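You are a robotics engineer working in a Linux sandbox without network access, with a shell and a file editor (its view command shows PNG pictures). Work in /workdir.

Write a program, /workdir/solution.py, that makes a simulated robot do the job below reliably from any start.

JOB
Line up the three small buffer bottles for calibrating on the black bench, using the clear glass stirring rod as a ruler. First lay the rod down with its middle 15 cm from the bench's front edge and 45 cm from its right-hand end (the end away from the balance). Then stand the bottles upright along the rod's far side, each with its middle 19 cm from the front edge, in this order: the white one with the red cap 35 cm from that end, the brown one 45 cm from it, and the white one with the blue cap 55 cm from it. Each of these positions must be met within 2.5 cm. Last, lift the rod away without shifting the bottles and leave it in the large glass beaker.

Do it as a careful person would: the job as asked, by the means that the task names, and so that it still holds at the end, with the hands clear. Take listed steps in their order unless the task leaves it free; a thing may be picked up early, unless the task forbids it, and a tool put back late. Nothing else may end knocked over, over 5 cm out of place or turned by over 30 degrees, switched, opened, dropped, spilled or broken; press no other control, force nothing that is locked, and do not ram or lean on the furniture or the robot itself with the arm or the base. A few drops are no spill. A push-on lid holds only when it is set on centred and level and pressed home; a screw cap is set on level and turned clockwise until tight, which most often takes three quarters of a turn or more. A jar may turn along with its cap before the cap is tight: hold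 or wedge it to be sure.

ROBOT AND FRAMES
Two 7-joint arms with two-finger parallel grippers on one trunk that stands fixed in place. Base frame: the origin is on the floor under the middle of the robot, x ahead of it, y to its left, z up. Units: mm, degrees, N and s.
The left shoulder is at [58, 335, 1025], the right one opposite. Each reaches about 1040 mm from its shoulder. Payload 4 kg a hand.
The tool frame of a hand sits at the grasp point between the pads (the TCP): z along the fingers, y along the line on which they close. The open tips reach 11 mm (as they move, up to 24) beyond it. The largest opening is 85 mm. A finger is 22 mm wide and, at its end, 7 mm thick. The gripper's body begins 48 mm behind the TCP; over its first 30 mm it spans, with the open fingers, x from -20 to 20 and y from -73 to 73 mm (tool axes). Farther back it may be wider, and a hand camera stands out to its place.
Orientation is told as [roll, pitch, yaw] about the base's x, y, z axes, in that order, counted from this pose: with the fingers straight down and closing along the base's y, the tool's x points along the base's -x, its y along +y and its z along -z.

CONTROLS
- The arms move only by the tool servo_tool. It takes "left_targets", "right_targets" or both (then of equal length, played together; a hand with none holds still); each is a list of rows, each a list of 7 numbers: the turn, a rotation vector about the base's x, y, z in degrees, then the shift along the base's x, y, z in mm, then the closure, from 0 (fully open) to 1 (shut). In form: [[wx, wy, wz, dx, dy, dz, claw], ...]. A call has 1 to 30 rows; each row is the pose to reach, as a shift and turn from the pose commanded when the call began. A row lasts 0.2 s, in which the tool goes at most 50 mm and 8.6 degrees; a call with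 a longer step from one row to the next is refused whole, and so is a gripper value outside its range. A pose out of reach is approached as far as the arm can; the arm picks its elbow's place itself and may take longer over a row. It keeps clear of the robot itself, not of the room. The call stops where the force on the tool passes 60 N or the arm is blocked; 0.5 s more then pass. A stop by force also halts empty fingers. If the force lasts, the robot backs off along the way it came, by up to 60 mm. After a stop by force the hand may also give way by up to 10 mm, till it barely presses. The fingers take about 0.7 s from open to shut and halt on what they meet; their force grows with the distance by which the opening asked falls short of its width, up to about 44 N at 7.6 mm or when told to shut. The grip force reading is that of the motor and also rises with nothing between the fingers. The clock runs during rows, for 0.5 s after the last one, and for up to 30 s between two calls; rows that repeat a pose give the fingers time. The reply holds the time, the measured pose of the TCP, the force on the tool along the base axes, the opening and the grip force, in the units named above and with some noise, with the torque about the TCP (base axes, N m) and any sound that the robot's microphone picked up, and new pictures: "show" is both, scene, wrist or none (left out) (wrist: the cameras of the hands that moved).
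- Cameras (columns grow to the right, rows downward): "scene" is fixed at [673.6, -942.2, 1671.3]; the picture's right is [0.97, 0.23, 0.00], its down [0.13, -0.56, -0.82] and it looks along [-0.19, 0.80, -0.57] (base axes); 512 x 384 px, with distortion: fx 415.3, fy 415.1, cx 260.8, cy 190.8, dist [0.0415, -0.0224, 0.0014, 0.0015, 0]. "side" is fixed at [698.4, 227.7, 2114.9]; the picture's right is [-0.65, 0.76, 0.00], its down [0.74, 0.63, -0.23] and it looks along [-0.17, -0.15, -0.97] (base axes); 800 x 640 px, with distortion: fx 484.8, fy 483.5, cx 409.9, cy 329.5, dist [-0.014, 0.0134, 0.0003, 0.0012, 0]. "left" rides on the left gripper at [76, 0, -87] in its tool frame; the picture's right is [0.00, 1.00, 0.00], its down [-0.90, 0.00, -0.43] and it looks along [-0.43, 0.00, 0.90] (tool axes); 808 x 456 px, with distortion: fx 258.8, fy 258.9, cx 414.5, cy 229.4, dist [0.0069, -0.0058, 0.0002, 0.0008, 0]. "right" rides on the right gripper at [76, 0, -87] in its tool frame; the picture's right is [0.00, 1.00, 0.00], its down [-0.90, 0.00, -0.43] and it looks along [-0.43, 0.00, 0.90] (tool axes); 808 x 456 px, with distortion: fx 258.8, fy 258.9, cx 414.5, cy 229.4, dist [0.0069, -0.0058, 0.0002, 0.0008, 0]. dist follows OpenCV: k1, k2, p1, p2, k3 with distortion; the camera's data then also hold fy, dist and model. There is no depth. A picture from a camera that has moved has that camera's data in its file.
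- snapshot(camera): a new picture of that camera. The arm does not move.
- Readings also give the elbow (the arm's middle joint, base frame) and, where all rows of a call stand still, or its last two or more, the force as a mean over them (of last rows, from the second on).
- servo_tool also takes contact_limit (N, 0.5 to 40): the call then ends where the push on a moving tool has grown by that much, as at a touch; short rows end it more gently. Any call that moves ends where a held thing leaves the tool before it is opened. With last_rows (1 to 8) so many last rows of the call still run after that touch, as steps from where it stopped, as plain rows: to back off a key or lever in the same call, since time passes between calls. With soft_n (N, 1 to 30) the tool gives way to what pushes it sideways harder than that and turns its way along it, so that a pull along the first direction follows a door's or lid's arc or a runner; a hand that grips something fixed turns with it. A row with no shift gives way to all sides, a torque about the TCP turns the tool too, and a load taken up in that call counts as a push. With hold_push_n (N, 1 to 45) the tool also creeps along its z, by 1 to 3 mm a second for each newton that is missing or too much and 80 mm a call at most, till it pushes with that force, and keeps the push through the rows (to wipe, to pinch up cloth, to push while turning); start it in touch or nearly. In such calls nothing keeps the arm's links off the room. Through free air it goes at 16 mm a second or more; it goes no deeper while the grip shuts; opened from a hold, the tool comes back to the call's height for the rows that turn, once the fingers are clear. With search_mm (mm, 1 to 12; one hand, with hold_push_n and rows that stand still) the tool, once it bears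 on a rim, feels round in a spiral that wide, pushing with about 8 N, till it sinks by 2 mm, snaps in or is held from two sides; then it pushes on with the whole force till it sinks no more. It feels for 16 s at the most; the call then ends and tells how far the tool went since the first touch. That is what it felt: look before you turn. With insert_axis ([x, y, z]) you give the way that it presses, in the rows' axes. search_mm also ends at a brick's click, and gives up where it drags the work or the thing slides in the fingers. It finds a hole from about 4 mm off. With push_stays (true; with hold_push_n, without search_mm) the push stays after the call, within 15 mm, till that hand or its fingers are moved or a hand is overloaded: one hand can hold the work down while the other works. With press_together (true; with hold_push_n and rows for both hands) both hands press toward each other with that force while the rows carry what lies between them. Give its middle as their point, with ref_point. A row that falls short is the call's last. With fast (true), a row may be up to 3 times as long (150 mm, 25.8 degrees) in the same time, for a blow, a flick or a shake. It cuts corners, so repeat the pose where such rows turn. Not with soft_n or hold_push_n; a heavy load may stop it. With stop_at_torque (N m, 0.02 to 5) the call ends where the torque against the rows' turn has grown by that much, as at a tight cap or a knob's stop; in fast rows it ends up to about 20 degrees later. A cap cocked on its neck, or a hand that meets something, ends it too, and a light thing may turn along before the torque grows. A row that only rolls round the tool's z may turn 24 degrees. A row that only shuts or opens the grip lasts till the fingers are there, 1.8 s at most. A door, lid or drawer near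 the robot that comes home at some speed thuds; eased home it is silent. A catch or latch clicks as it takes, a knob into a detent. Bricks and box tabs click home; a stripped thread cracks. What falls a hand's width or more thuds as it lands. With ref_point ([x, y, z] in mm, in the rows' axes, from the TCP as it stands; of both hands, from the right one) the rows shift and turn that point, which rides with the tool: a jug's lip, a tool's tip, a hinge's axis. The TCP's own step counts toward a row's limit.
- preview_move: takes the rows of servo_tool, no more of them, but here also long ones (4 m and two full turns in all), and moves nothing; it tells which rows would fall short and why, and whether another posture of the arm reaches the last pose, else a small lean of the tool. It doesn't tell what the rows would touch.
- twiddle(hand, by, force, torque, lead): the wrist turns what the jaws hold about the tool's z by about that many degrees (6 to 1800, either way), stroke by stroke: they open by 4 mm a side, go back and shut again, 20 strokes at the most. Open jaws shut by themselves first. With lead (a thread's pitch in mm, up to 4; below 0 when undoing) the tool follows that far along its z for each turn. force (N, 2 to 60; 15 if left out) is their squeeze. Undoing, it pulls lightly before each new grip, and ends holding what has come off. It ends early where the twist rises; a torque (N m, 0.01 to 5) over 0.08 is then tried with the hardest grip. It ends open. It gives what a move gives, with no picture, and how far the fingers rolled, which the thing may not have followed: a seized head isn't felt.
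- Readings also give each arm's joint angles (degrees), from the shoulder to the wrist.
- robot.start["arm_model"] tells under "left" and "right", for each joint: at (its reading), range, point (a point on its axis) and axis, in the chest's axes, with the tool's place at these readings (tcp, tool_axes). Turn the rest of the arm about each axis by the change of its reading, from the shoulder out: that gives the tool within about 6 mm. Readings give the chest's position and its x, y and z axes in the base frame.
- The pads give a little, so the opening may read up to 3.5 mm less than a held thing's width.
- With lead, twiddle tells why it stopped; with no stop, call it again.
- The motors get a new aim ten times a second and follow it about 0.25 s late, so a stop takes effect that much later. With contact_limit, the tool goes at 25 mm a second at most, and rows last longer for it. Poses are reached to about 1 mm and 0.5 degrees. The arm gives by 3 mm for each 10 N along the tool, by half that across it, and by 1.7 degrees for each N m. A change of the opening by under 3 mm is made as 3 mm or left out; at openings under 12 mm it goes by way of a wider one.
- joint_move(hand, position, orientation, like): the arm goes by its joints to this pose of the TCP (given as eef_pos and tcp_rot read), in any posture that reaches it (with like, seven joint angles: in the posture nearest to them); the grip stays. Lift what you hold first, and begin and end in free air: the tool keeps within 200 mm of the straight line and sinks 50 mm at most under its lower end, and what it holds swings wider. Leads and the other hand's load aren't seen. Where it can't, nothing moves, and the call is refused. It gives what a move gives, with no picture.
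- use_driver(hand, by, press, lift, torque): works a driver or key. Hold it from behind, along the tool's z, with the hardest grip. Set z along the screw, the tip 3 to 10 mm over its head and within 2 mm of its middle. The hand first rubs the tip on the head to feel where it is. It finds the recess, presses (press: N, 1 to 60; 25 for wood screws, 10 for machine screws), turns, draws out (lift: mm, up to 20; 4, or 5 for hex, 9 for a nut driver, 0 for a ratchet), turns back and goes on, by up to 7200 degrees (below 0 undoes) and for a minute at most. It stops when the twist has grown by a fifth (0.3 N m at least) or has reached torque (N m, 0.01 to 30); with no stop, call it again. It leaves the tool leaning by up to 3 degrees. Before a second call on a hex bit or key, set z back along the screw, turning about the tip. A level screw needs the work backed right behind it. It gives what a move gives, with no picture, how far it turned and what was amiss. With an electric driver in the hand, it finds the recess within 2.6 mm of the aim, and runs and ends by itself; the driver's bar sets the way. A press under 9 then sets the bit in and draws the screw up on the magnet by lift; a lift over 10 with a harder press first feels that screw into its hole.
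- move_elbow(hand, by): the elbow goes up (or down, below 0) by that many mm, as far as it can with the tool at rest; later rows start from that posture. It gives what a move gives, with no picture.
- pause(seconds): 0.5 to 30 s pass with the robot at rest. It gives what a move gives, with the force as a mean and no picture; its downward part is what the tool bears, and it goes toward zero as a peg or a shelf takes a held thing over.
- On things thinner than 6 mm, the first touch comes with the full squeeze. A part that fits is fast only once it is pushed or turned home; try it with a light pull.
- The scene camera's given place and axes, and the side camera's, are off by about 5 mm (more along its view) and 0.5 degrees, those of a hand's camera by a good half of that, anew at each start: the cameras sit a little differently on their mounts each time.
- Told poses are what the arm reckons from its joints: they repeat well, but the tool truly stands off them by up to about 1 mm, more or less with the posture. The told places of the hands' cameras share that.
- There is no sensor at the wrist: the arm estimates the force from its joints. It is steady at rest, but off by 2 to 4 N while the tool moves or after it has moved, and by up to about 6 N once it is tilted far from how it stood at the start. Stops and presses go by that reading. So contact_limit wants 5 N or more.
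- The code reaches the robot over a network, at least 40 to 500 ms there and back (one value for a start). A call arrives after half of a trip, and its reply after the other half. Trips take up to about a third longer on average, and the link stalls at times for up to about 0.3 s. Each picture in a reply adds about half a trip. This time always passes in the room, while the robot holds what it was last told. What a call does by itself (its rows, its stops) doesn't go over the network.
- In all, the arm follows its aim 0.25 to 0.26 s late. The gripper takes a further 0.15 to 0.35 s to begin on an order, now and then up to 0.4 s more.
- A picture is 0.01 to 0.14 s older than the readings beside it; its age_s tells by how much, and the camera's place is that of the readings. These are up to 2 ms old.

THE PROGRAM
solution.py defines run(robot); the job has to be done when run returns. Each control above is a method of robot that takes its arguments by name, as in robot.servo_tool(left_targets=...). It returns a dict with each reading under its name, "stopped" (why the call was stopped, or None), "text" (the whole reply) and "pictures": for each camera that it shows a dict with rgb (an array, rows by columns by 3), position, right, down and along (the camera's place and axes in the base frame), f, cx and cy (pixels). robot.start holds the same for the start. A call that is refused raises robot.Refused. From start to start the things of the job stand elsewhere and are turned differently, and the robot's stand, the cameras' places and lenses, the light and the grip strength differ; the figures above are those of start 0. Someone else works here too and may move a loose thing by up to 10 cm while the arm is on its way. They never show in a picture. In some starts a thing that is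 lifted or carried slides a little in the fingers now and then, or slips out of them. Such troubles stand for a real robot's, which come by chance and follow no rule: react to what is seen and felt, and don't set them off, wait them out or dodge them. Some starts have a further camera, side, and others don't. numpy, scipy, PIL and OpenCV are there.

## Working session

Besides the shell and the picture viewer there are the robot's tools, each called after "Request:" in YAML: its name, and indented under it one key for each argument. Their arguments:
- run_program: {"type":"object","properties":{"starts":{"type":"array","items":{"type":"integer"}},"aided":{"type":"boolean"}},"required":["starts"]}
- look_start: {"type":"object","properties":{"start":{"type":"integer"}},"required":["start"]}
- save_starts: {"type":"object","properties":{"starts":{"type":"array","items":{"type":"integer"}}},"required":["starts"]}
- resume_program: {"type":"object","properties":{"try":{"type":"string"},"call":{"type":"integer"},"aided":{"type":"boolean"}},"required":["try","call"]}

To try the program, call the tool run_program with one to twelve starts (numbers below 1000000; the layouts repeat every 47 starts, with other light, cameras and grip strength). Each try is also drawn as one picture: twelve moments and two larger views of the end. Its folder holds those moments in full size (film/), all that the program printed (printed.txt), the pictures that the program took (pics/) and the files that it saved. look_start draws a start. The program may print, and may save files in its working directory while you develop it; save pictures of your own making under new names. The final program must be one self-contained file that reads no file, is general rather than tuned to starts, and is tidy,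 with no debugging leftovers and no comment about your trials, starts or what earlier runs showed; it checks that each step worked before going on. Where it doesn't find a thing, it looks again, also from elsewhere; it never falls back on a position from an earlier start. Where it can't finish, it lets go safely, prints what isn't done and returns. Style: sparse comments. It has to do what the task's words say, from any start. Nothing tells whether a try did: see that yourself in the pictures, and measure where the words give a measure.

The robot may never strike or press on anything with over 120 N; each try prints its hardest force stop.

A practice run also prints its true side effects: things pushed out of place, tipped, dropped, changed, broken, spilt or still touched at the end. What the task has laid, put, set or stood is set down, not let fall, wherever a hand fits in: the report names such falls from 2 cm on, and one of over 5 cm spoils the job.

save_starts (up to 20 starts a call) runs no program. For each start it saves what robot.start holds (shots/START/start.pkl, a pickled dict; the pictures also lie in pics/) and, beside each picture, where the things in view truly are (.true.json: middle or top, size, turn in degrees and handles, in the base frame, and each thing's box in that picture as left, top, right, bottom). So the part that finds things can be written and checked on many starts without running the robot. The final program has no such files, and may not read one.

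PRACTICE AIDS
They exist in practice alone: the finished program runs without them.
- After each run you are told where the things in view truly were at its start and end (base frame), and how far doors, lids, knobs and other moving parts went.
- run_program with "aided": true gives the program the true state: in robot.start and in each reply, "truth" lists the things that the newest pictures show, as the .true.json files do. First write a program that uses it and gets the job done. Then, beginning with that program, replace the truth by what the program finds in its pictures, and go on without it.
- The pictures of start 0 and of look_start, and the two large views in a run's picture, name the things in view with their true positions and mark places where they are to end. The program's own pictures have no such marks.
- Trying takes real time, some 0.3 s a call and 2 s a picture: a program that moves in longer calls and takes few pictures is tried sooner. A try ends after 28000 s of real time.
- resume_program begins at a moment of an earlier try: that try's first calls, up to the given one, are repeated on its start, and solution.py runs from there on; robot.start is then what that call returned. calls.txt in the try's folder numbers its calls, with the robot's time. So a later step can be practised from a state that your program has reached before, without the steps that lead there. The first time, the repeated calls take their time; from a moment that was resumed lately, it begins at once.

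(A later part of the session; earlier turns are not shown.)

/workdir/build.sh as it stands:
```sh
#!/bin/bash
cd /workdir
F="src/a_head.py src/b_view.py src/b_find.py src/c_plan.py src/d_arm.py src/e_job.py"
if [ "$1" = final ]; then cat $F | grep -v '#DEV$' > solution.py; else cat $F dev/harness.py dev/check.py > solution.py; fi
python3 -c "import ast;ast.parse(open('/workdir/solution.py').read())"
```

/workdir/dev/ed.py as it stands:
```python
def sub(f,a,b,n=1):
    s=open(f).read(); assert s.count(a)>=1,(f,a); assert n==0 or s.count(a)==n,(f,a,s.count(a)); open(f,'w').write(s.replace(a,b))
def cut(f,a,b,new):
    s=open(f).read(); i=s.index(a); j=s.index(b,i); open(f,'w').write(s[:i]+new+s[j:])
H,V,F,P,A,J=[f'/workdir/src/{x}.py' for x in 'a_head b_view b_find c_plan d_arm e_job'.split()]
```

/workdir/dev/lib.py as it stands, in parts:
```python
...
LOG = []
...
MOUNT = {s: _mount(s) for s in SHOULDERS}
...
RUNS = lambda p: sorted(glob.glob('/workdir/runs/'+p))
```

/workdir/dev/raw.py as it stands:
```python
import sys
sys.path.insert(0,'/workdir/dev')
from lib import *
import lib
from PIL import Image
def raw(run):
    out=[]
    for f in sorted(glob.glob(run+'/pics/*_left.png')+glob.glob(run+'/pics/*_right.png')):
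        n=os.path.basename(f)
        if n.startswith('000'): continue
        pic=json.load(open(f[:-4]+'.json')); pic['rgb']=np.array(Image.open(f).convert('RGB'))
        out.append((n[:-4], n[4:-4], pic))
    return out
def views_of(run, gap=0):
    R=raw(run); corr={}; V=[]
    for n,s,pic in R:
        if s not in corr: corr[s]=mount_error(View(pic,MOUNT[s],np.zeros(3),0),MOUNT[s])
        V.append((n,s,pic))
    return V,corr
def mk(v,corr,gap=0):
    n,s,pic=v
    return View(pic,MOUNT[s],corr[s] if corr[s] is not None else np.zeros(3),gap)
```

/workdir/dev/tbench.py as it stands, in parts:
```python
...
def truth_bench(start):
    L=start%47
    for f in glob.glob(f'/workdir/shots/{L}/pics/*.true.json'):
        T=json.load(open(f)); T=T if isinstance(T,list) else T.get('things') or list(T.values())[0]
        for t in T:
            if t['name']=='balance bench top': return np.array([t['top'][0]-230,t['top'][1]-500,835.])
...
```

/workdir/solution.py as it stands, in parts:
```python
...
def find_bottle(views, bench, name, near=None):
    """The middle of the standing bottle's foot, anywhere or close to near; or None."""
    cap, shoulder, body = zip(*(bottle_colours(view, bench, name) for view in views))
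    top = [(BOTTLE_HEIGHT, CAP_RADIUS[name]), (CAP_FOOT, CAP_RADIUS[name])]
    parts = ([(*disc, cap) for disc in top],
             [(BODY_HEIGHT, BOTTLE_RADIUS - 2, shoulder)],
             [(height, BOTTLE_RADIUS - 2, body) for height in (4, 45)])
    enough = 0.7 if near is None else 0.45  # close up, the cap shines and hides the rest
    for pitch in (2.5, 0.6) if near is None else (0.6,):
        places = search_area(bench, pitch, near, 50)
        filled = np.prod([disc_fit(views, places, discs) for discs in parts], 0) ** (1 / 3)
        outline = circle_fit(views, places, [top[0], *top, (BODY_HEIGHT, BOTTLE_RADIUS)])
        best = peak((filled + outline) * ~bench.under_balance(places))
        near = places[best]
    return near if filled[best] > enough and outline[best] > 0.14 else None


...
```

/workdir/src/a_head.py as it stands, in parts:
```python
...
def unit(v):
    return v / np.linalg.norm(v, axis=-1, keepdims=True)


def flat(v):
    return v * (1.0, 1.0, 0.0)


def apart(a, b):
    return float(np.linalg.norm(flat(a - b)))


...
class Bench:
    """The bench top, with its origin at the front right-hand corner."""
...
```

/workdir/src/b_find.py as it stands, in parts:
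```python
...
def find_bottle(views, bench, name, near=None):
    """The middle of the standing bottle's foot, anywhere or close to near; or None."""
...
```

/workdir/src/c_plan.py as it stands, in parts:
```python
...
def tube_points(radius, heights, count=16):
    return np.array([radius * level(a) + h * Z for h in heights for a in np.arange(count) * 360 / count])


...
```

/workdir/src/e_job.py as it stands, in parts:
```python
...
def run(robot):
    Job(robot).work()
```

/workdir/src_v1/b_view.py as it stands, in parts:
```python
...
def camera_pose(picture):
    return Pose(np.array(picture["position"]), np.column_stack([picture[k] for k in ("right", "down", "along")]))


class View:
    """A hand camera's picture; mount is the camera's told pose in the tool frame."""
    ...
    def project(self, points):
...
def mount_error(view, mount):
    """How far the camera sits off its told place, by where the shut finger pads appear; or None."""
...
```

Request:
run_program:
  starts: [195,196,197,198,199,200,201,202,203,204,205,206]

```text
start 195: the program ran to its end; ended at 330 s after 140 calls; force stops 0; side effects: none; picture: runs/028_start195/film.png
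truly, at the start (base frame, mm): stirring rod middle [791.0, -230.0, 838.0], turned 90.0 degrees; balance bench top top [760.0, 50.0, 835.0], turned 0.0 degrees; acid buffer bottle middle [868.0, -205.0, 900.0], turned -35.0 degrees; neutral buffer bottle middle [877.0, -114.0, 900.0], turned 55.0 degrees; alkaline buffer bottle middle [846.0, 174.0, 900.0], turned 177.0 degrees; large beaker middle [588.0, 455.0, 908.0], turned -27.0 degrees
truly, at the end (base frame, mm): stirring rod middle [588.0, 477.0, 943.0], turned 88.0 degrees; balance bench top top [760.0, 50.0, 835.0], turned 0.0 degrees; acid buffer bottle middle [731.0, -92.0, 900.0], turned -25.0 degrees; neutral buffer bottle middle [730.0, 7.0, 900.0], turned 66.0 degrees; alkaline buffer bottle middle [726.0, 106.0, 900.0], turned 170.0 degrees; large beaker middle [588.0, 455.0, 908.0], turned -27.0 degrees; bench balance tare key middle [703.0, 571.0, 939.0], slid to -0.0 (shut 0.0, open 2.0)
truly, parts that move: bench balance tare key slides from 0 (shut) to 2 (open) mm: -0 at the start, -0 to -0 on the way, -0 at the end; spares drawer slides from 0 (shut) to 350 (open) mm: 0 at the start, 0 to 0 on the way, 0 at the end; weighing drawer slides from 0 (shut) to 350 (open) mm: 0 at the start, 0 to 0 on the way, 0 at the end
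Trying again: the rod is not where it was

start 196: the program ran to its end; ended at 347 s after 144 calls; force stops 0; side effects: none; picture: runs/028_start196/film.png
truly, at the start (base frame, mm): stirring rod middle [694.0, -114.0, 838.0], turned 90.0 degrees; balance bench top top [760.0, 100.0, 835.0], turned 0.0 degrees; acid buffer bottle middle [849.0, -155.0, 900.0], turned 12.0 degrees; neutral buffer bottle middle [877.0, -26.0, 900.0], turned -14.0 degrees; alkaline buffer bottle middle [848.0, 172.0, 900.0], turned -70.0 degrees; large beaker middle [717.0, 456.0, 908.0], turned -69.0 degrees
truly, at the end (base frame, mm): stirring rod middle [720.0, 478.0, 943.0], turned 76.0 degrees; balance bench top top [760.0, 100.0, 835.0], turned 0.0 degrees; acid buffer bottle middle [722.0, -49.0, 900.0], turned 22.0 degrees; neutral buffer bottle middle [720.0, 53.0, 900.0], turned -20.0 degrees; alkaline buffer bottle middle [721.0, 154.0, 900.0], turned -74.0 degrees; large beaker middle [717.0, 456.0, 908.0], turned -69.0 degrees; bench balance tare key middle [703.0, 621.0, 939.0], slid to -0.0 (shut 0.0, open 2.0)
truly, parts that move: bench balance tare key slides from 0 (shut) to 2 (open) mm: -0 at the start, -0 to -0 on the way, -0 at the end
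Trying again: the rod is not where it was

start 197: the program ran to its end; ended at 265 s after 130 calls; force stops 0; side effects: none; picture: runs/028_start197/film.png
truly, at the start (base frame, mm): stirring rod middle [713.0, -185.0, 838.0], turned 90.0 degrees; balance bench top top [760.0, 50.0, 835.0], turned 0.0 degrees; acid buffer bottle middle [858.0, -181.0, 900.0], turned -86.0 degrees; neutral buffer bottle middle [860.0, -100.0, 900.0], turned 0.0 degrees; alkaline buffer bottle middle [833.0, 240.0, 900.0], turned -143.0 degrees; large beaker middle [623.0, 272.0, 908.0], turned 169.0 degrees
truly, at the end (base frame, mm): stirring rod middle [626.0, 294.0, 943.0], turned 88.0 degrees; balance bench top top [760.0, 50.0, 835.0], turned 0.0 degrees; acid buffer bottle middle [730.0, -100.0, 900.0], turned -77.0 degrees; neutral buffer bottle middle [730.0, 3.0, 900.0], turned 10.0 degrees; alkaline buffer bottle middle [732.0, 98.0, 900.0], turned -156.0 degrees; large beaker middle [623.0, 272.0, 908.0], turned 169.0 degrees; bench balance tare key middle [703.0, 571.0, 939.0], slid to -0.0 (shut 0.0, open 2.0)
truly, parts that move: bench balance tare key slides from 0 (shut) to 2 (open) mm: -0 at the start, -0 to -0 on the way, -0 at the end

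start 198: the program ran to its end; ended at 301 s after 128 calls; force stops 0; side effects: none; picture: runs/028_start198/film.png
truly, at the start (base frame, mm): stirring rod middle [721.0, -223.0, 838.0], turned 90.0 degrees; balance bench top top [760.0, 50.0, 835.0], turned 0.0 degrees; acid buffer bottle middle [860.0, -192.0, 900.0], turned 179.0 degrees; neutral buffer bottle middle [890.0, -112.0, 900.0], turned -17.0 degrees; alkaline buffer bottle middle [856.0, 50.0, 900.0], turned 166.0 degrees; large beaker middle [687.0, 415.0, 908.0], turned -90.0 degrees
truly, at the end (base frame, mm): stirring rod middle [692.0, 436.0, 943.0], turned 74.0 degrees; balance bench top top [760.0, 50.0, 835.0], turned 0.0 degrees; acid buffer bottle middle [732.0, -95.0, 900.0], turned -171.0 degrees; neutral buffer bottle middle [732.0, 2.0, 900.0], turned -33.0 degrees; alkaline buffer bottle middle [731.0, 106.0, 900.0], turned -171.0 degrees; large beaker middle [687.0, 415.0, 908.0], turned -91.0 degrees; bench balance tare key middle [703.0, 571.0, 939.0], slid to -0.0 (shut 0.0, open 2.0)
truly, parts that move: bench balance tare key slides from 0 (shut) to 2 (open) mm: -0 at the start, -0 to -0 on the way, -0 at the end; spares drawer slides from 0 (shut) to 350 (open) mm: 0 at the start, 0 to 0 on the way, 0 at the end; weighing drawer slides from 0 (shut) to 350 (open) mm: 0 at the start, 0 to 0 on the way, 0 at the end

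start 199: the program ran to its end; ended at 290 s after 134 calls; force stops 0; side effects: none; picture: runs/028_start199/film.png
truly, at the start (base frame, mm): stirring rod middle [725.0, -263.0, 838.0], turned 90.0 degrees; balance bench top top [760.0, 50.0, 835.0], turned 0.0 degrees; acid buffer bottle middle [870.0, -254.0, 900.0], turned 60.0 degrees; neutral buffer bottle middle [877.0, -154.0, 900.0], turned -173.0 degrees; alkaline buffer bottle middle [862.0, 90.0, 900.0], turned 157.0 degrees; large beaker middle [804.0, 395.0, 908.0], turned -155.0 degrees
truly, at the end (base frame, mm): stirring rod middle [817.0, 413.0, 943.0], turned 56.0 degrees; balance bench top top [760.0, 50.0, 835.0], turned 0.0 degrees; acid buffer bottle middle [728.0, -99.0, 900.0], turned 74.0 degrees; neutral buffer bottle middle [728.0, 1.0, 900.0], turned 172.0 degrees; alkaline buffer bottle middle [724.0, 102.0, 900.0], turned 154.0 degrees; large beaker middle [804.0, 395.0, 908.0], turned -155.0 degrees; bench balance tare key middle [703.0, 571.0, 939.0], slid to -0.0 (shut 0.0, open 2.0)
truly, parts that move: bench balance tare key slides from 0 (shut) to 2 (open) mm: -0 at the start, -0 to -0 on the way, -0 at the end; spares drawer slides from 0 (shut) to 350 (open) mm: 0 at the start, 0 to 0 on the way, 0 at the end

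start 200: the program ran to its end; ended at 294 s after 127 calls; force stops 0; side effects: none; picture: runs/028_start200/film.png
truly, at the start (base frame, mm): stirring rod middle [710.0, -177.0, 838.0], turned 90.0 degrees; balance bench top top [810.0, 50.0, 835.0], turned 0.0 degrees; acid buffer bottle middle [881.0, -208.0, 900.0], turned 122.0 degrees; neutral buffer bottle middle [903.0, -70.0, 900.0], turned -97.0 degrees; alkaline buffer bottle middle [873.0, 128.0, 900.0], turned 137.0 degrees; large beaker middle [858.0, 362.0, 908.0], turned 18.0 degrees
truly, at the end (base frame, mm): stirring rod middle [872.0, 380.0, 943.0], turned 44.0 degrees; balance bench top top [810.0, 50.0, 835.0], turned 0.0 degrees; acid buffer bottle middle [774.0, -95.0, 900.0], turned 132.0 degrees; neutral buffer bottle middle [777.0, 6.0, 900.0], turned -103.0 degrees; alkaline buffer bottle middle [772.0, 105.0, 900.0], turned 134.0 degrees; large beaker middle [858.0, 362.0, 908.0], turned 18.0 degrees; bench balance tare key middle [753.0, 571.0, 939.0], slid to -0.0 (shut 0.0, open 2.0)
truly, parts that move: bench balance tare key slides from 0 (shut) to 2 (open) mm: -0 at the start, -0 to -0 on the way, -0 at the end; spares drawer slides from 0 (shut) to 350 (open) mm: 0 at the start, 0 to 0 on the way, 0 at the end; weighing drawer slides from 0 (shut) to 350 (open) mm: 0 at the start, 0 to 0 on the way, 0 at the end

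start 201: the program ran to its end; ended at 341 s after 167 calls; force stops 0; side effects: none; picture: runs/028_start201/film.png
truly, at the start (base frame, mm): stirring rod middle [848.0, -197.0, 838.0], turned 90.0 degrees; balance bench top top [810.0, 50.0, 835.0], turned 0.0 degrees; acid buffer bottle middle [909.0, -204.0, 900.0], turned 17.0 degrees; neutral buffer bottle middle [930.0, -97.0, 900.0], turned -146.0 degrees; alkaline buffer bottle middle [893.0, 117.0, 900.0], turned 132.0 degrees; large beaker middle [790.0, 346.0, 908.0], turned 137.0 degrees
truly, at the end (base frame, mm): stirring rod middle [802.0, 364.0, 943.0], turned 59.0 degrees; balance bench top top [810.0, 50.0, 835.0], turned 0.0 degrees; acid buffer bottle middle [774.0, -98.0, 900.0], turned 8.0 degrees; neutral buffer bottle middle [778.0, 1.0, 900.0], turned -152.0 degrees; alkaline buffer bottle middle [774.0, 103.0, 900.0], turned 113.0 degrees; large beaker middle [790.0, 346.0, 908.0], turned 137.0 degrees; bench balance tare key middle [753.0, 571.0, 939.0], slid to -0.0 (shut 0.0, open 2.0)
truly, parts that move: bench balance tare key slides from 0 (shut) to 2 (open) mm: -0 at the start, -0 to -0 on the way, -0 at the end; spares drawer slides from 0 (shut) to 350 (open) mm: 0 at the start, 0 to 0 on the way, 0 at the end; weighing drawer slides from 0 (shut) to 350 (open) mm: 0 at the start, 0 to 0 on the way, 0 at the end
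Trying again: stopped in row 15 (right hand): the held thing left the tool; the commanded pose is now the measured one
Trying again: stopped in row 5 (left hand): the held thing left the tool; the commanded pose is now the measured one

start 202: the program ran to its end; ended at 376 s after 177 calls; force stops 0; side effects: none; picture: runs/028_start202/film.png
truly, at the start (base frame, mm): stirring rod middle [749.0, -170.0, 838.0], turned 90.0 degrees; balance bench top top [760.0, 100.0, 835.0], turned 0.0 degrees; acid buffer bottle middle [859.0, -175.0, 900.0], turned 160.0 degrees; neutral buffer bottle middle [860.0, -50.0, 900.0], turned 0.0 degrees; alkaline buffer bottle middle [878.0, 154.0, 900.0], turned 56.0 degrees; large beaker middle [667.0, 455.0, 908.0], turned 135.0 degrees
truly, at the end (base frame, mm): stirring rod middle [667.0, 477.0, 943.0], turned 91.0 degrees; balance bench top top [760.0, 100.0, 835.0], turned 0.0 degrees; acid buffer bottle middle [727.0, -52.0, 900.0], turned 171.0 degrees; neutral buffer bottle middle [725.0, 51.0, 900.0], turned -5.0 degrees; alkaline buffer bottle middle [725.0, 150.0, 900.0], turned 83.0 degrees; large beaker middle [667.0, 455.0, 908.0], turned 135.0 degrees; bench balance tare key middle [703.0, 621.0, 939.0], slid to -0.0 (shut 0.0, open 2.0)
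truly, parts that move: bench balance tare key slides from 0 (shut) to 2 (open) mm: -0 at the start, -0 to -0 on the way, -0 at the end; spares drawer slides from 0 (shut) to 350 (open) mm: 0 at the start, 0 to 0 on the way, 0 at the end; weighing drawer slides from 0 (shut) to 350 (open) mm: 0 at the start, 0 to 0 on the way, 0 at the end
Trying again: the rod is not where it was
Trying again: stopped in row 6 (left hand): the held thing left the tool; the commanded pose is now the measured one
Trying again: stopped in row 8 (left hand): the held thing left the tool; the commanded pose is now the measured one

start 203: the program ran to its end; ended at 300 s after 146 calls; force stops 0; side effects: none; picture: runs/028_start203/film.png
truly, at the start (base frame, mm): stirring rod middle [803.0, -228.0, 838.0], turned 90.0 degrees; balance bench top top [760.0, 50.0, 835.0], turned 0.0 degrees; acid buffer bottle middle [850.0, -250.0, 900.0], turned 0.0 degrees; neutral buffer bottle middle [869.0, -128.0, 900.0], turned -21.0 degrees; alkaline buffer bottle middle [832.0, 112.0, 900.0], turned -155.0 degrees; large beaker middle [771.0, 345.0, 908.0], turned 84.0 degrees
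truly, at the end (base frame, mm): stirring rod middle [788.0, 330.0, 943.0], turned 136.0 degrees; balance bench top top [760.0, 50.0, 835.0], turned 0.0 degrees; acid buffer bottle middle [725.0, -99.0, 900.0], turned 13.0 degrees; neutral buffer bottle middle [724.0, 1.0, 900.0], turned -8.0 degrees; alkaline buffer bottle middle [722.0, 99.0, 900.0], turned -128.0 degrees; large beaker middle [771.0, 345.0, 908.0], turned 84.0 degrees; bench balance tare key middle [703.0, 571.0, 939.0], slid to -0.0 (shut 0.0, open 2.0)
truly, parts that move: bench balance tare key slides from 0 (shut) to 2 (open) mm: -0 at the start, -0 to -0 on the way, -0 at the end; spares drawer slides from 0 (shut) to 350 (open) mm: 0 at the start, 0 to 0 on the way, 0 at the end
Trying again: stopped in row 8 (right hand): the held thing left the tool; the commanded pose is now the measured one

start 204: the program ran to its end; ended at 301 s after 127 calls; force stops 0; side effects: none; picture: runs/028_start204/film.png
truly, at the start (base frame, mm): stirring rod middle [708.0, -256.0, 838.0], turned 90.0 degrees; balance bench top top [760.0, 0.0, 835.0], turned 0.0 degrees; acid buffer bottle middle [865.0, -223.0, 900.0], turned -170.0 degrees; neutral buffer bottle middle [860.0, -132.0, 900.0], turned -106.0 degrees; alkaline buffer bottle middle [879.0, 212.0, 900.0], turned 150.0 degrees; large beaker middle [606.0, 322.0, 908.0], turned -74.0 degrees
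truly, at the end (base frame, mm): stirring rod middle [604.0, 344.0, 943.0], turned 91.0 degrees; balance bench top top [760.0, 0.0, 835.0], turned 0.0 degrees; acid buffer bottle middle [729.0, -147.0, 900.0], turned -162.0 degrees; neutral buffer bottle middle [729.0, -46.0, 900.0], turned -97.0 degrees; alkaline buffer bottle middle [723.0, 54.0, 900.0], turned 166.0 degrees; large beaker middle [606.0, 322.0, 908.0], turned -74.0 degrees; bench balance tare key middle [703.0, 521.0, 939.0], slid to -0.0 (shut 0.0, open 2.0)
truly, parts that move: bench balance tare key slides from 0 (shut) to 2 (open) mm: -0 at the start, -0 to -0 on the way, -0 at the end

start 205: the program ran to its end; ended at 284 s after 145 calls; force stops 0; side effects: none; picture: runs/028_start205/film.png
truly, at the start (base frame, mm): stirring rod middle [755.0, -215.0, 838.0], turned 90.0 degrees; balance bench top top [810.0, 50.0, 835.0], turned 0.0 degrees; acid buffer bottle middle [917.0, -259.0, 900.0], turned -2.0 degrees; neutral buffer bottle middle [911.0, -117.0, 900.0], turned 100.0 degrees; alkaline buffer bottle middle [898.0, 95.0, 900.0], turned 57.0 degrees; large beaker middle [809.0, 346.0, 908.0], turned 120.0 degrees
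truly, at the end (base frame, mm): stirring rod middle [824.0, 362.0, 943.0], turned 43.0 degrees; balance bench top top [810.0, 50.0, 835.0], turned 0.0 degrees; acid buffer bottle middle [774.0, -98.0, 900.0], turned -19.0 degrees; neutral buffer bottle middle [776.0, 3.0, 900.0], turned 85.0 degrees; alkaline buffer bottle middle [774.0, 102.0, 900.0], turned 40.0 degrees; large beaker middle [809.0, 346.0, 908.0], turned 120.0 degrees; bench balance tare key middle [753.0, 571.0, 939.0], slid to -0.0 (shut 0.0, open 2.0)
truly, parts that move: bench balance tare key slides from 0 (shut) to 2 (open) mm: -0 at the start, -0 to -0 on the way, -0 at the end; spares drawer slides from 0 (shut) to 350 (open) mm: 0 at the start, 0 to 0 on the way, 0 at the end; weighing drawer slides from 0 (shut) to 350 (open) mm: 0 at the start, 0 to 0 on the way, 0 at the end
Trying again: stopped in row 8 (right hand): the held thing left the tool; the commanded pose is now the measured one

start 206: the program ran to its end; ended at 276 s after 128 calls; force stops 0; side effects: none; picture: runs/028_start206/film.png
truly, at the start (base frame, mm): stirring rod middle [817.0, -200.0, 838.0], turned 90.0 degrees; balance bench top top [810.0, 100.0, 835.0], turned 0.0 degrees; acid buffer bottle middle [906.0, -216.0, 900.0], turned 153.0 degrees; neutral buffer bottle middle [923.0, -73.0, 900.0], turned -63.0 degrees; alkaline buffer bottle middle [909.0, 278.0, 900.0], turned 172.0 degrees; large beaker middle [880.0, 433.0, 908.0], turned 88.0 degrees
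truly, at the end (base frame, mm): stirring rod middle [894.0, 450.0, 943.0], turned 47.0 degrees; balance bench top top [810.0, 100.0, 835.0], turned 0.0 degrees; acid buffer bottle middle [781.0, -44.0, 900.0], turned 151.0 degrees; neutral buffer bottle middle [780.0, 55.0, 900.0], turned -66.0 degrees; alkaline buffer bottle middle [776.0, 157.0, 900.0], turned -168.0 degrees; large beaker middle [880.0, 433.0, 908.0], turned 88.0 degrees
truly, parts that move: bench balance tare key slides from 0 (shut) to 2 (open) mm: -0 at the start, -0 to -0 on the way, -0 at the end; spares drawer slides from 0 (shut) to 350 (open) mm: 0 at the start, 0 to 0 on the way, 0 at the end; weighing drawer slides from 0 (shut) to 350 (open) mm: 0 at the start, 0 to 0 on the way, 0 at the end
```

```bash
cd /workdir && cat > /tmp/t192b.py <<'EOF'
import sys; sys.path.insert(0,'/workdir/dev')
from raw import *
from tbench import truth_bench
R=raw('runs/027_start192'); bench=Bench(truth_bench(192),X)
corr={s:mount_error(View(p,MOUNT[s],np.zeros(3),0),MOUNT[s]) for n,s,p in R[:2]}
ims=[]
for v in R:
    if v[0] in('101_left','103_left'):
        lib.LOG.clear(); view=mk(v,corr,60); f=find_bottle([view],bench,'brown',near=np.array([766.,-19.4,835])); print(v[0],f,lib.LOG)
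        im=v[2]['rgb'][...,::-1].copy()
        for u in view.project(np.array([763.,-22,835])+tube_points(20,(133,))): cv2.circle(im,tuple(int(round(c)) for c in u),1,(0,255,0),-1)
        ims.append(im[:,200:620])
cv2.imwrite('/tmp/a.png',np.hstack(ims))
EOF
python /tmp/t192b.py
```

```text
101_left [767.6 -24.4 835. ] [('brown', np.float32(0.7151356), np.float32(0.31541845))]
103_left None [('brown', np.float32(0.38486803), np.float32(0.4741484))]
```

View /tmp/a.png

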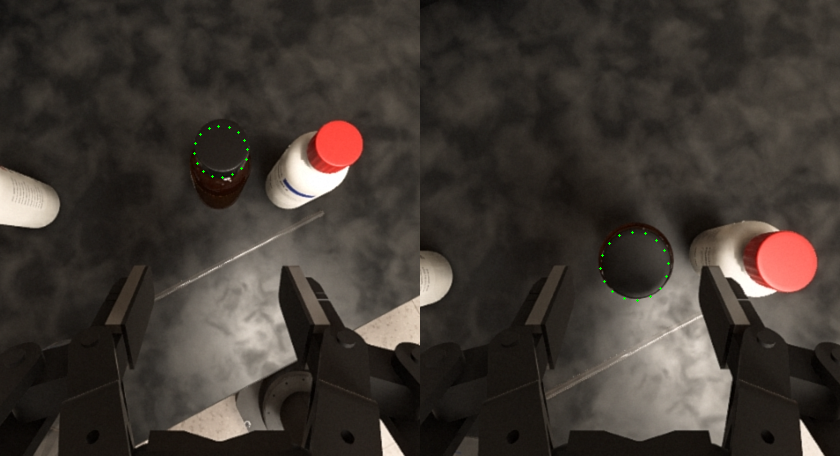

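```bash
cd /workdir && cat > dev/tclose.py <<'EOF'
import sys; sys.path.insert(0,'/workdir/dev')
from raw import *
from tbench import truth_bench
from multiprocessing import Pool
def one(run):
    cv2.setNumThreads(1)
    R=raw(run); bench=Bench(truth_bench(int(run.split('start')[-1])),X)
    corr={s:mount_error(View(p,MOUNT[s],np.zeros(3),0),MOUNT[s]) for n,s,p in R[:2]}
    at=lambda p:abs(p['position'][0]-590)<8 and abs(abs(p['position'][1])-230)<8 and abs(p['position'][2]-1305)<8
    out=[]; foot=None; pair=None
    for k,v in enumerate(R):
        if at(v[2]):
            if v[1]=='right' and at(R[k-1][2]): pair=R[k-1:k+1]; foot=None
            continue
        c=camera_pose(v[2]); Rt=c.R@MOUNT[v[1]].R.T; tcp=c.p-Rt@MOUNT[v[1]].p
        if not 950<tcp[2]<1060: continue
        if foot is None: foot=find_bottle([mk(x,corr) for x in pair],bench,'brown')
        if foot is None or apart(tcp+unit(flat(Rt[:,2]))*max(0,tcp[2]-969)*1.0,foot)>45: continue
        view=mk(v,corr,60); lib.LOG.clear(); find_bottle([view],bench,'brown',near=foot); a=lib.LOG[-1][1:]
        lib.LOG.clear(); find_bottle([view],bench,'brown',near=foot+(110,0,0)); b=lib.LOG[-1][1:]
        out.append((run.split('/')[-1][4:],v[0],*map(float,a),*map(float,b)))
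    return out
if __name__=='__main__':
    with Pool(2) as p: res=[x for o in p.map(one,[r for p in sys.argv[1:] for r in RUNS(p)]) for x in o]
    f=lambda r,i:(r[0],round(r[i],2),round(r[i+1],2))
    print(len(res)); print('lowest fill',[f(r,2) for r in sorted(res,key=lambda r:r[2])[:8]])
    print('lowest outline',[f(r,2) for r in sorted(res,key=lambda r:r[3])[:5]])
    print('lowest sum',[f(r,2) for r in sorted(res,key=lambda r:r[2]+r[3])[:5]])
    print('empty: top sum',[f(r,4) for r in sorted(res,key=lambda r:-r[4]-r[5])[:6]])
    print('empty: top outline',[f(r,4) for r in sorted(res,key=lambda r:-r[5])[:6]])
EOF
time python dev/tclose.py '019*' '02[016-8]*'
```

```text
230
lowest fill [('start192', 0.38, 0.48), ('start143', 0.57, 0.34), ('start192', 0.57, 0.36), ('start143', 0.57, 0.34), ('start192', 0.58, 0.38), ('start165', 0.58, 0.37), ('start189', 0.58, 0.34), ('start169', 0.58, 0.32)]
lowest outline [('start206', 0.67, 0.17), ('start154', 0.66, 0.19), ('start205', 0.8, 0.21), ('start156', 0.7, 0.22), ('start198', 0.65, 0.23)]
lowest sum [('start206', 0.67, 0.17), ('start154', 0.66, 0.19), ('start142', 0.6, 0.25), ('start198', 0.62, 0.23), ('start192', 0.38, 0.48)]
empty: top sum [('start141', 0.63, 0.05), ('start173', 0.62, 0.05), ('start136', 0.62, 0.05), ('start140', 0.62, 0.05), ('start204', 0.62, 0.05), ('start187', 0.62, 0.05)]
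empty: top outline [('start167', 0.5, 0.09), ('start147', 0.51, 0.09), ('start193', 0.55, 0.08), ('start178', 0.49, 0.07), ('start165', 0.47, 0.07), ('start177', 0.51, 0.07)]
real	1m52.827s
user	3m25.204s
sys	0m14.389s
```

```bash
cd /workdir && cp solution.py dev/final_v2.py && python - <<'EOF'
import sys; sys.path.insert(0,'dev')
from ed import *
sub(F,"enough = 0.7 if near is None else 0.45","enough = 0.7 if near is None else 0.3")
EOF
./build.sh final && diff dev/final_v2.py solution.py; md5sum solution.py
```

```text
353c353
<     enough = 0.7 if near is None else 0.45  # close up, the cap shines and hides the rest
---
>     enough = 0.7 if near is None else 0.3  # close up, the cap shines and hides the rest
a56b982dc08dcaf7888d64893c4d3f54  solution.py
```

Request:
run_program:
  starts: [207,208,209,210,211,212,213,214,215,216,217,218]

```text
start 207: the program ran to its end; ended at 325 s after 129 calls; force stops 0; side effects: none; picture: runs/029_start207/film.png
truly, at the start (base frame, mm): stirring rod middle [709.0, -268.0, 838.0], turned 90.0 degrees; balance bench top top [760.0, 50.0, 835.0], turned 0.0 degrees; acid buffer bottle middle [856.0, -260.0, 900.0], turned 146.0 degrees; neutral buffer bottle middle [879.0, -133.0, 900.0], turned -60.0 degrees; alkaline buffer bottle middle [867.0, 221.0, 900.0], turned 99.0 degrees; large beaker middle [916.0, 375.0, 908.0], turned -161.0 degrees
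truly, at the end (base frame, mm): stirring rod middle [935.0, 363.0, 943.0], turned 148.0 degrees; balance bench top top [760.0, 50.0, 835.0], turned 0.0 degrees; acid buffer bottle middle [726.0, -100.0, 900.0], turned 160.0 degrees; neutral buffer bottle middle [728.0, 2.0, 900.0], turned -63.0 degrees; alkaline buffer bottle middle [725.0, 102.0, 900.0], turned 87.0 degrees; large beaker middle [916.0, 375.0, 908.0], turned -161.0 degrees; bench balance tare key middle [703.0, 571.0, 939.0], slid to -0.0 (shut 0.0, open 2.0)
truly, parts that move: bench balance tare key slides from 0 (shut) to 2 (open) mm: -0 at the start, -0 to -0 on the way, -0 at the end; spares drawer slides from 0 (shut) to 350 (open) mm: 0 at the start, 0 to 0 on the way, 0 at the end

start 208: the program ran to its end; ended at 275 s after 130 calls; force stops 0; side effects: none; picture: runs/029_start208/film.png
truly, at the start (base frame, mm): stirring rod middle [712.0, -163.0, 838.0], turned 90.0 degrees; balance bench top top [760.0, 100.0, 835.0], turned 0.0 degrees; acid buffer bottle middle [840.0, -141.0, 900.0], turned -91.0 degrees; neutral buffer bottle middle [860.0, -50.0, 900.0], turned 0.0 degrees; alkaline buffer bottle middle [835.0, 139.0, 900.0], turned 62.0 degrees; large beaker middle [823.0, 333.0, 908.0], turned -28.0 degrees
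truly, at the end (base frame, mm): stirring rod middle [841.0, 319.0, 943.0], turned 136.0 degrees; balance bench top top [760.0, 100.0, 835.0], turned 0.0 degrees; acid buffer bottle middle [721.0, -53.0, 900.0], turned -81.0 degrees; neutral buffer bottle middle [722.0, 48.0, 900.0], turned -5.0 degrees; alkaline buffer bottle middle [722.0, 149.0, 900.0], turned 61.0 degrees; large beaker middle [823.0, 333.0, 908.0], turned -28.0 degrees; bench balance tare key middle [703.0, 621.0, 939.0], slid to -0.0 (shut 0.0, open 2.0)
truly, parts that move: bench balance tare key slides from 0 (shut) to 2 (open) mm: -0 at the start, -0 to -0 on the way, -0 at the end; spares drawer slides from 0 (shut) to 350 (open) mm: 0 at the start, 0 to 0 on the way, 0 at the end

start 209: the program ran to its end; ended at 427 s after 197 calls; force stops 0; side effects: none; picture: runs/029_start209/film.png
truly, at the start (base frame, mm): stirring rod middle [824.0, -223.0, 838.0], turned 90.0 degrees; balance bench top top [810.0, 50.0, 835.0], turned 0.0 degrees; acid buffer bottle middle [886.0, -222.0, 900.0], turned 37.0 degrees; neutral buffer bottle middle [909.0, -135.0, 900.0], turned 82.0 degrees; alkaline buffer bottle middle [879.0, 166.0, 900.0], turned 97.0 degrees; large beaker middle [790.0, 358.0, 908.0], turned 98.0 degrees
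truly, at the end (base frame, mm): stirring rod middle [803.0, 340.0, 943.0], turned 129.0 degrees; balance bench top top [810.0, 50.0, 835.0], turned 0.0 degrees; acid buffer bottle middle [777.0, -96.0, 900.0], turned 46.0 degrees; neutral buffer bottle middle [777.0, 3.0, 900.0], turned 79.0 degrees; alkaline buffer bottle middle [773.0, 102.0, 900.0], turned 91.0 degrees; large beaker middle [790.0, 358.0, 908.0], turned 98.0 degrees; bench balance tare key middle [753.0, 571.0, 939.0], slid to -0.0 (shut 0.0, open 2.0)
truly, parts that move: bench balance tare key slides from 0 (shut) to 2 (open) mm: -0 at the start, -0 to -0 on the way, -0 at the end; spares drawer slides from 0 (shut) to 350 (open) mm: 0 at the start, 0 to 0 on the way, 0 at the end; weighing drawer slides from 0 (shut) to 350 (open) mm: 0 at the start, 0 to 0 on the way, 0 at the end
Trying again: stopped in row 9 (right hand): the held thing left the tool; the commanded pose is now the measured one
Trying again: stopped in row 8 (right hand): the held thing left the tool; the commanded pose is now the measured one
Trying again: the rod is not where it was
Trying again: the rod is not where it was

start 210: the program ran to its end; ended at 307 s after 128 calls; force stops 0; side effects: none; picture: runs/029_start210/film.png
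truly, at the start (base frame, mm): stirring rod middle [713.0, -238.0, 838.0], turned 90.0 degrees; balance bench top top [760.0, 50.0, 835.0], turned 0.0 degrees; acid buffer bottle middle [839.0, -232.0, 900.0], turned 149.0 degrees; neutral buffer bottle middle [851.0, -142.0, 900.0], turned 167.0 degrees; alkaline buffer bottle middle [834.0, 72.0, 900.0], turned 31.0 degrees; large beaker middle [814.0, 417.0, 908.0], turned 100.0 degrees
truly, at the end (base frame, mm): stirring rod middle [822.0, 438.0, 943.0], turned 64.0 degrees; balance bench top top [760.0, 50.0, 835.0], turned 0.0 degrees; acid buffer bottle middle [723.0, -99.0, 900.0], turned 162.0 degrees; neutral buffer bottle middle [725.0, 3.0, 900.0], turned -149.0 degrees; alkaline buffer bottle middle [725.0, 101.0, 900.0], turned 51.0 degrees; large beaker middle [814.0, 417.0, 908.0], turned 100.0 degrees; bench balance tare key middle [703.0, 571.0, 939.0], slid to -0.0 (shut 0.0, open 2.0)
truly, parts that move: bench balance tare key slides from 0 (shut) to 2 (open) mm: -0 at the start, -0 to -0 on the way, -0 at the end; spares drawer slides from 0 (shut) to 350 (open) mm: 0 at the start, 0 to 0 on the way, 0 at the end; weighing drawer slides from 0 (shut) to 350 (open) mm: 0 at the start, 0 to 0 on the way, 0 at the end

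start 211: the program ran to its end; ended at 316 s after 140 calls; force stops 0; side effects: none; picture: runs/029_start211/film.png
truly, at the start (base frame, mm): stirring rod middle [671.0, -236.0, 838.0], turned 90.0 degrees; balance bench top top [760.0, 50.0, 835.0], turned 0.0 degrees; acid buffer bottle middle [845.0, -269.0, 900.0], turned 43.0 degrees; neutral buffer bottle middle [860.0, -100.0, 900.0], turned 0.0 degrees; alkaline buffer bottle middle [821.0, 76.0, 900.0], turned 28.0 degrees; large beaker middle [648.0, 386.0, 908.0], turned -51.0 degrees
truly, at the end (base frame, mm): stirring rod middle [657.0, 407.0, 943.0], turned 72.0 degrees; balance bench top top [760.0, 50.0, 835.0], turned 0.0 degrees; acid buffer bottle middle [728.0, -97.0, 900.0], turned 58.0 degrees; neutral buffer bottle middle [727.0, 4.0, 900.0], turned 11.0 degrees; alkaline buffer bottle middle [727.0, 103.0, 900.0], turned 49.0 degrees; large beaker middle [648.0, 386.0, 908.0], turned -51.0 degrees; bench balance tare key middle [703.0, 571.0, 939.0], slid to -0.0 (shut 0.0, open 2.0)
truly, parts that move: bench balance tare key slides from 0 (shut) to 2 (open) mm: -0 at the start, -0 to -0 on the way, -0 at the end; spares drawer slides from 0 (shut) to 350 (open) mm: 0 at the start, 0 to 0 on the way, 0 at the end; weighing drawer slides from 0 (shut) to 350 (open) mm: 0 at the start, 0 to 0 on the way, 0 at the end
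Trying again: the rod is not where it was

start 212: the program ran to its end; ended at 290 s after 143 calls; force stops 0; side effects: none; picture: runs/029_start212/film.png
truly, at the start (base frame, mm): stirring rod middle [758.0, -212.0, 838.0], turned 90.0 degrees; balance bench top top [760.0, 100.0, 835.0], turned 0.0 degrees; acid buffer bottle middle [850.0, -200.0, 900.0], turned 0.0 degrees; neutral buffer bottle middle [859.0, -113.0, 900.0], turned -39.0 degrees; alkaline buffer bottle middle [854.0, 190.0, 900.0], turned -18.0 degrees; large beaker middle [703.0, 291.0, 908.0], turned -170.0 degrees
truly, at the end (base frame, mm): stirring rod middle [705.0, 268.0, 943.0], turned 103.0 degrees; balance bench top top [760.0, 100.0, 835.0], turned 0.0 degrees; acid buffer bottle middle [727.0, -48.0, 900.0], turned 14.0 degrees; neutral buffer bottle middle [727.0, 52.0, 900.0], turned -39.0 degrees; alkaline buffer bottle middle [724.0, 150.0, 900.0], turned -24.0 degrees; large beaker middle [703.0, 291.0, 908.0], turned -170.0 degrees; bench balance tare key middle [703.0, 621.0, 939.0], slid to -0.0 (shut 0.0, open 2.0)
truly, parts that move: bench balance tare key slides from 0 (shut) to 2 (open) mm: -0 at the start, -0 to -0 on the way, -0 at the end; spares drawer slides from 0 (shut) to 350 (open) mm: 0 at the start, 0 to 0 on the way, 0 at the end
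Trying again: the rod is not where it was

start 213: the program ran to its end; ended at 255 s after 124 calls; force stops 0; side effects: none; picture: runs/029_start213/film.png
truly, at the start (base frame, mm): stirring rod middle [727.0, -212.0, 838.0], turned 90.0 degrees; balance bench top top [760.0, 50.0, 835.0], turned 0.0 degrees; acid buffer bottle middle [850.0, -250.0, 900.0], turned 0.0 degrees; neutral buffer bottle middle [858.0, -84.0, 900.0], turned 166.0 degrees; alkaline buffer bottle middle [878.0, 211.0, 900.0], turned 179.0 degrees; large beaker middle [649.0, 264.0, 908.0], turned 12.0 degrees
truly, at the end (base frame, mm): stirring rod middle [656.0, 285.0, 942.0], turned 71.0 degrees; balance bench top top [760.0, 50.0, 835.0], turned 0.0 degrees; acid buffer bottle middle [726.0, -98.0, 900.0], turned 14.0 degrees; neutral buffer bottle middle [728.0, 2.0, 900.0], turned 176.0 degrees; alkaline buffer bottle middle [727.0, 99.0, 900.0], turned 168.0 degrees; large beaker middle [649.0, 264.0, 908.0], turned 11.0 degrees; bench balance tare key middle [703.0, 571.0, 939.0], slid to -0.0 (shut 0.0, open 2.0)
truly, parts that move: bench balance tare key slides from 0 (shut) to 2 (open) mm: -0 at the start, -0 to -0 on the way, -0 at the end; spares drawer slides from 0 (shut) to 350 (open) mm: 0 at the start, 0 to 0 on the way, 0 at the end

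start 214: the program ran to its end; ended at 284 s after 129 calls; force stops 0; side effects: none; picture: runs/029_start214/film.png
truly, at the start (base frame, mm): stirring rod middle [768.0, -221.0, 838.0], turned 90.0 degrees; balance bench top top [760.0, 100.0, 835.0], turned 0.0 degrees; acid buffer bottle middle [859.0, -246.0, 900.0], turned 52.0 degrees; neutral buffer bottle middle [860.0, -126.0, 900.0], turned -88.0 degrees; alkaline buffer bottle middle [859.0, 182.0, 900.0], turned -97.0 degrees; large beaker middle [631.0, 320.0, 908.0], turned -109.0 degrees
truly, at the end (base frame, mm): stirring rod middle [639.0, 341.0, 943.0], turned 73.0 degrees; balance bench top top [760.0, 100.0, 835.0], turned 0.0 degrees; acid buffer bottle middle [729.0, -46.0, 900.0], turned 69.0 degrees; neutral buffer bottle middle [728.0, 55.0, 900.0], turned -88.0 degrees; alkaline buffer bottle middle [727.0, 154.0, 900.0], turned -101.0 degrees; large beaker middle [631.0, 320.0, 908.0], turned -109.0 degrees; bench balance tare key middle [703.0, 621.0, 939.0], slid to -0.0 (shut 0.0, open 2.0)
truly, parts that move: bench balance tare key slides from 0 (shut) to 2 (open) mm: -0 at the start, -0 to -0 on the way, -0 at the end; spares drawer slides from 0 (shut) to 350 (open) mm: 0 at the start, 0 to 0 on the way, 0 at the end

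start 215: the program ran to its end; ended at 360 s after 147 calls; force stops 0; side effects: none; picture: runs/029_start215/film.png
truly, at the start (base frame, mm): stirring rod middle [699.0, -216.0, 838.0], turned 90.0 degrees; balance bench top top [760.0, 50.0, 835.0], turned 0.0 degrees; acid buffer bottle middle [851.0, -225.0, 900.0], turned -103.0 degrees; neutral buffer bottle middle [880.0, -79.0, 900.0], turned 21.0 degrees; alkaline buffer bottle middle [849.0, 119.0, 900.0], turned -170.0 degrees; large beaker middle [752.0, 279.0, 908.0], turned 175.0 degrees
truly, at the end (base frame, mm): stirring rod middle [761.0, 258.0, 943.0], turned 118.0 degrees; balance bench top top [760.0, 50.0, 835.0], turned 0.0 degrees; acid buffer bottle middle [727.0, -103.0, 900.0], turned -92.0 degrees; neutral buffer bottle middle [727.0, -3.0, 900.0], turned 0.0 degrees; alkaline buffer bottle middle [726.0, 96.0, 900.0], turned -175.0 degrees; large beaker middle [752.0, 279.0, 908.0], turned 175.0 degrees; bench balance tare key middle [703.0, 571.0, 939.0], slid to -0.0 (shut 0.0, open 2.0)
truly, parts that move: bench balance tare key slides from 0 (shut) to 2 (open) mm: -0 at the start, -0 to -0 on the way, -0 at the end; spares drawer slides from 0 (shut) to 350 (open) mm: 0 at the start, 0 to 0 on the way, 0 at the end
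Trying again: stopped in row 5 (right hand): the held thing left the tool; the commanded pose is now the measured one

start 216: the program ran to its end; ended at 309 s after 127 calls; force stops 0; side effects: none; picture: runs/029_start216/film.png
truly, at the start (base frame, mm): stirring rod middle [788.0, -215.0, 838.0], turned 90.0 degrees; balance bench top top [760.0, 50.0, 835.0], turned 0.0 degrees; acid buffer bottle middle [843.0, -260.0, 900.0], turned 61.0 degrees; neutral buffer bottle middle [855.0, -153.0, 900.0], turned -62.0 degrees; alkaline buffer bottle middle [834.0, 39.0, 900.0], turned 121.0 degrees; large beaker middle [815.0, 405.0, 908.0], turned 53.0 degrees
truly, at the end (base frame, mm): stirring rod middle [830.0, 422.0, 943.0], turned 57.0 degrees; balance bench top top [760.0, 50.0, 835.0], turned 0.0 degrees; acid buffer bottle middle [728.0, -98.0, 900.0], turned 75.0 degrees; neutral buffer bottle middle [727.0, 2.0, 900.0], turned -79.0 degrees; alkaline buffer bottle middle [726.0, 103.0, 900.0], turned 144.0 degrees; large beaker middle [815.0, 405.0, 908.0], turned 53.0 degrees; bench balance tare key middle [703.0, 571.0, 939.0], slid to -0.0 (shut 0.0, open 2.0)
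truly, parts that move: bench balance tare key slides from 0 (shut) to 2 (open) mm: -0 at the start, -0 to -0 on the way, -0 at the end

start 217: the program ran to its end; ended at 259 s after 128 calls; force stops 0; side effects: none; picture: runs/029_start217/film.png
truly, at the start (base frame, mm): stirring rod middle [740.0, -191.0, 838.0], turned 90.0 degrees; balance bench top top [760.0, 50.0, 835.0], turned 0.0 degrees; acid buffer bottle middle [864.0, -214.0, 900.0], turned -179.0 degrees; neutral buffer bottle middle [870.0, -106.0, 900.0], turned -69.0 degrees; alkaline buffer bottle middle [839.0, 67.0, 900.0], turned -95.0 degrees; large beaker middle [682.0, 210.0, 908.0], turned 99.0 degrees
truly, at the end (base frame, mm): stirring rod middle [688.0, 187.0, 943.0], turned 94.0 degrees; balance bench top top [760.0, 50.0, 835.0], turned 0.0 degrees; acid buffer bottle middle [729.0, -94.0, 900.0], turned -168.0 degrees; neutral buffer bottle middle [728.0, 8.0, 900.0], turned -57.0 degrees; alkaline buffer bottle middle [727.0, 108.0, 900.0], turned -73.0 degrees; large beaker middle [682.0, 210.0, 908.0], turned 99.0 degrees; bench balance tare key middle [703.0, 571.0, 939.0], slid to -0.0 (shut 0.0, open 2.0)
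truly, parts that move: bench balance tare key slides from 0 (shut) to 2 (open) mm: -0 at the start, -0 to -0 on the way, -0 at the end; spares drawer slides from 0 (shut) to 350 (open) mm: 0 at the start, 0 to 0 on the way, 0 at the end

start 218: the program ran to its end; ended at 302 s after 131 calls; force stops 0; side effects: none; picture: runs/029_start218/film.png
truly, at the start (base frame, mm): stirring rod middle [719.0, -205.0, 838.0], turned 90.0 degrees; balance bench top top [810.0, 50.0, 835.0], turned 0.0 degrees; acid buffer bottle middle [902.0, -174.0, 900.0], turned -76.0 degrees; neutral buffer bottle middle [910.0, -100.0, 900.0], turned 0.0 degrees; alkaline buffer bottle middle [879.0, 31.0, 900.0], turned -137.0 degrees; large beaker middle [756.0, 243.0, 908.0], turned -81.0 degrees
truly, at the end (base frame, mm): stirring rod middle [775.0, 256.0, 943.0], turned 42.0 degrees; balance bench top top [810.0, 50.0, 835.0], turned 0.0 degrees; acid buffer bottle middle [778.0, -96.0, 900.0], turned -68.0 degrees; neutral buffer bottle middle [778.0, 4.0, 900.0], turned -5.0 degrees; alkaline buffer bottle middle [773.0, 103.0, 900.0], turned -120.0 degrees; large beaker middle [756.0, 243.0, 908.0], turned -81.0 degrees; bench balance tare key middle [753.0, 571.0, 939.0], slid to -0.0 (shut 0.0, open 2.0)
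truly, parts that move: bench balance tare key slides from 0 (shut) to 2 (open) mm: -0 at the start, -0 to -0 on the way, -0 at the end; spares drawer slides from 0 (shut) to 350 (open) mm: 0 at the start, 0 to 0 on the way, 0 at the end
```

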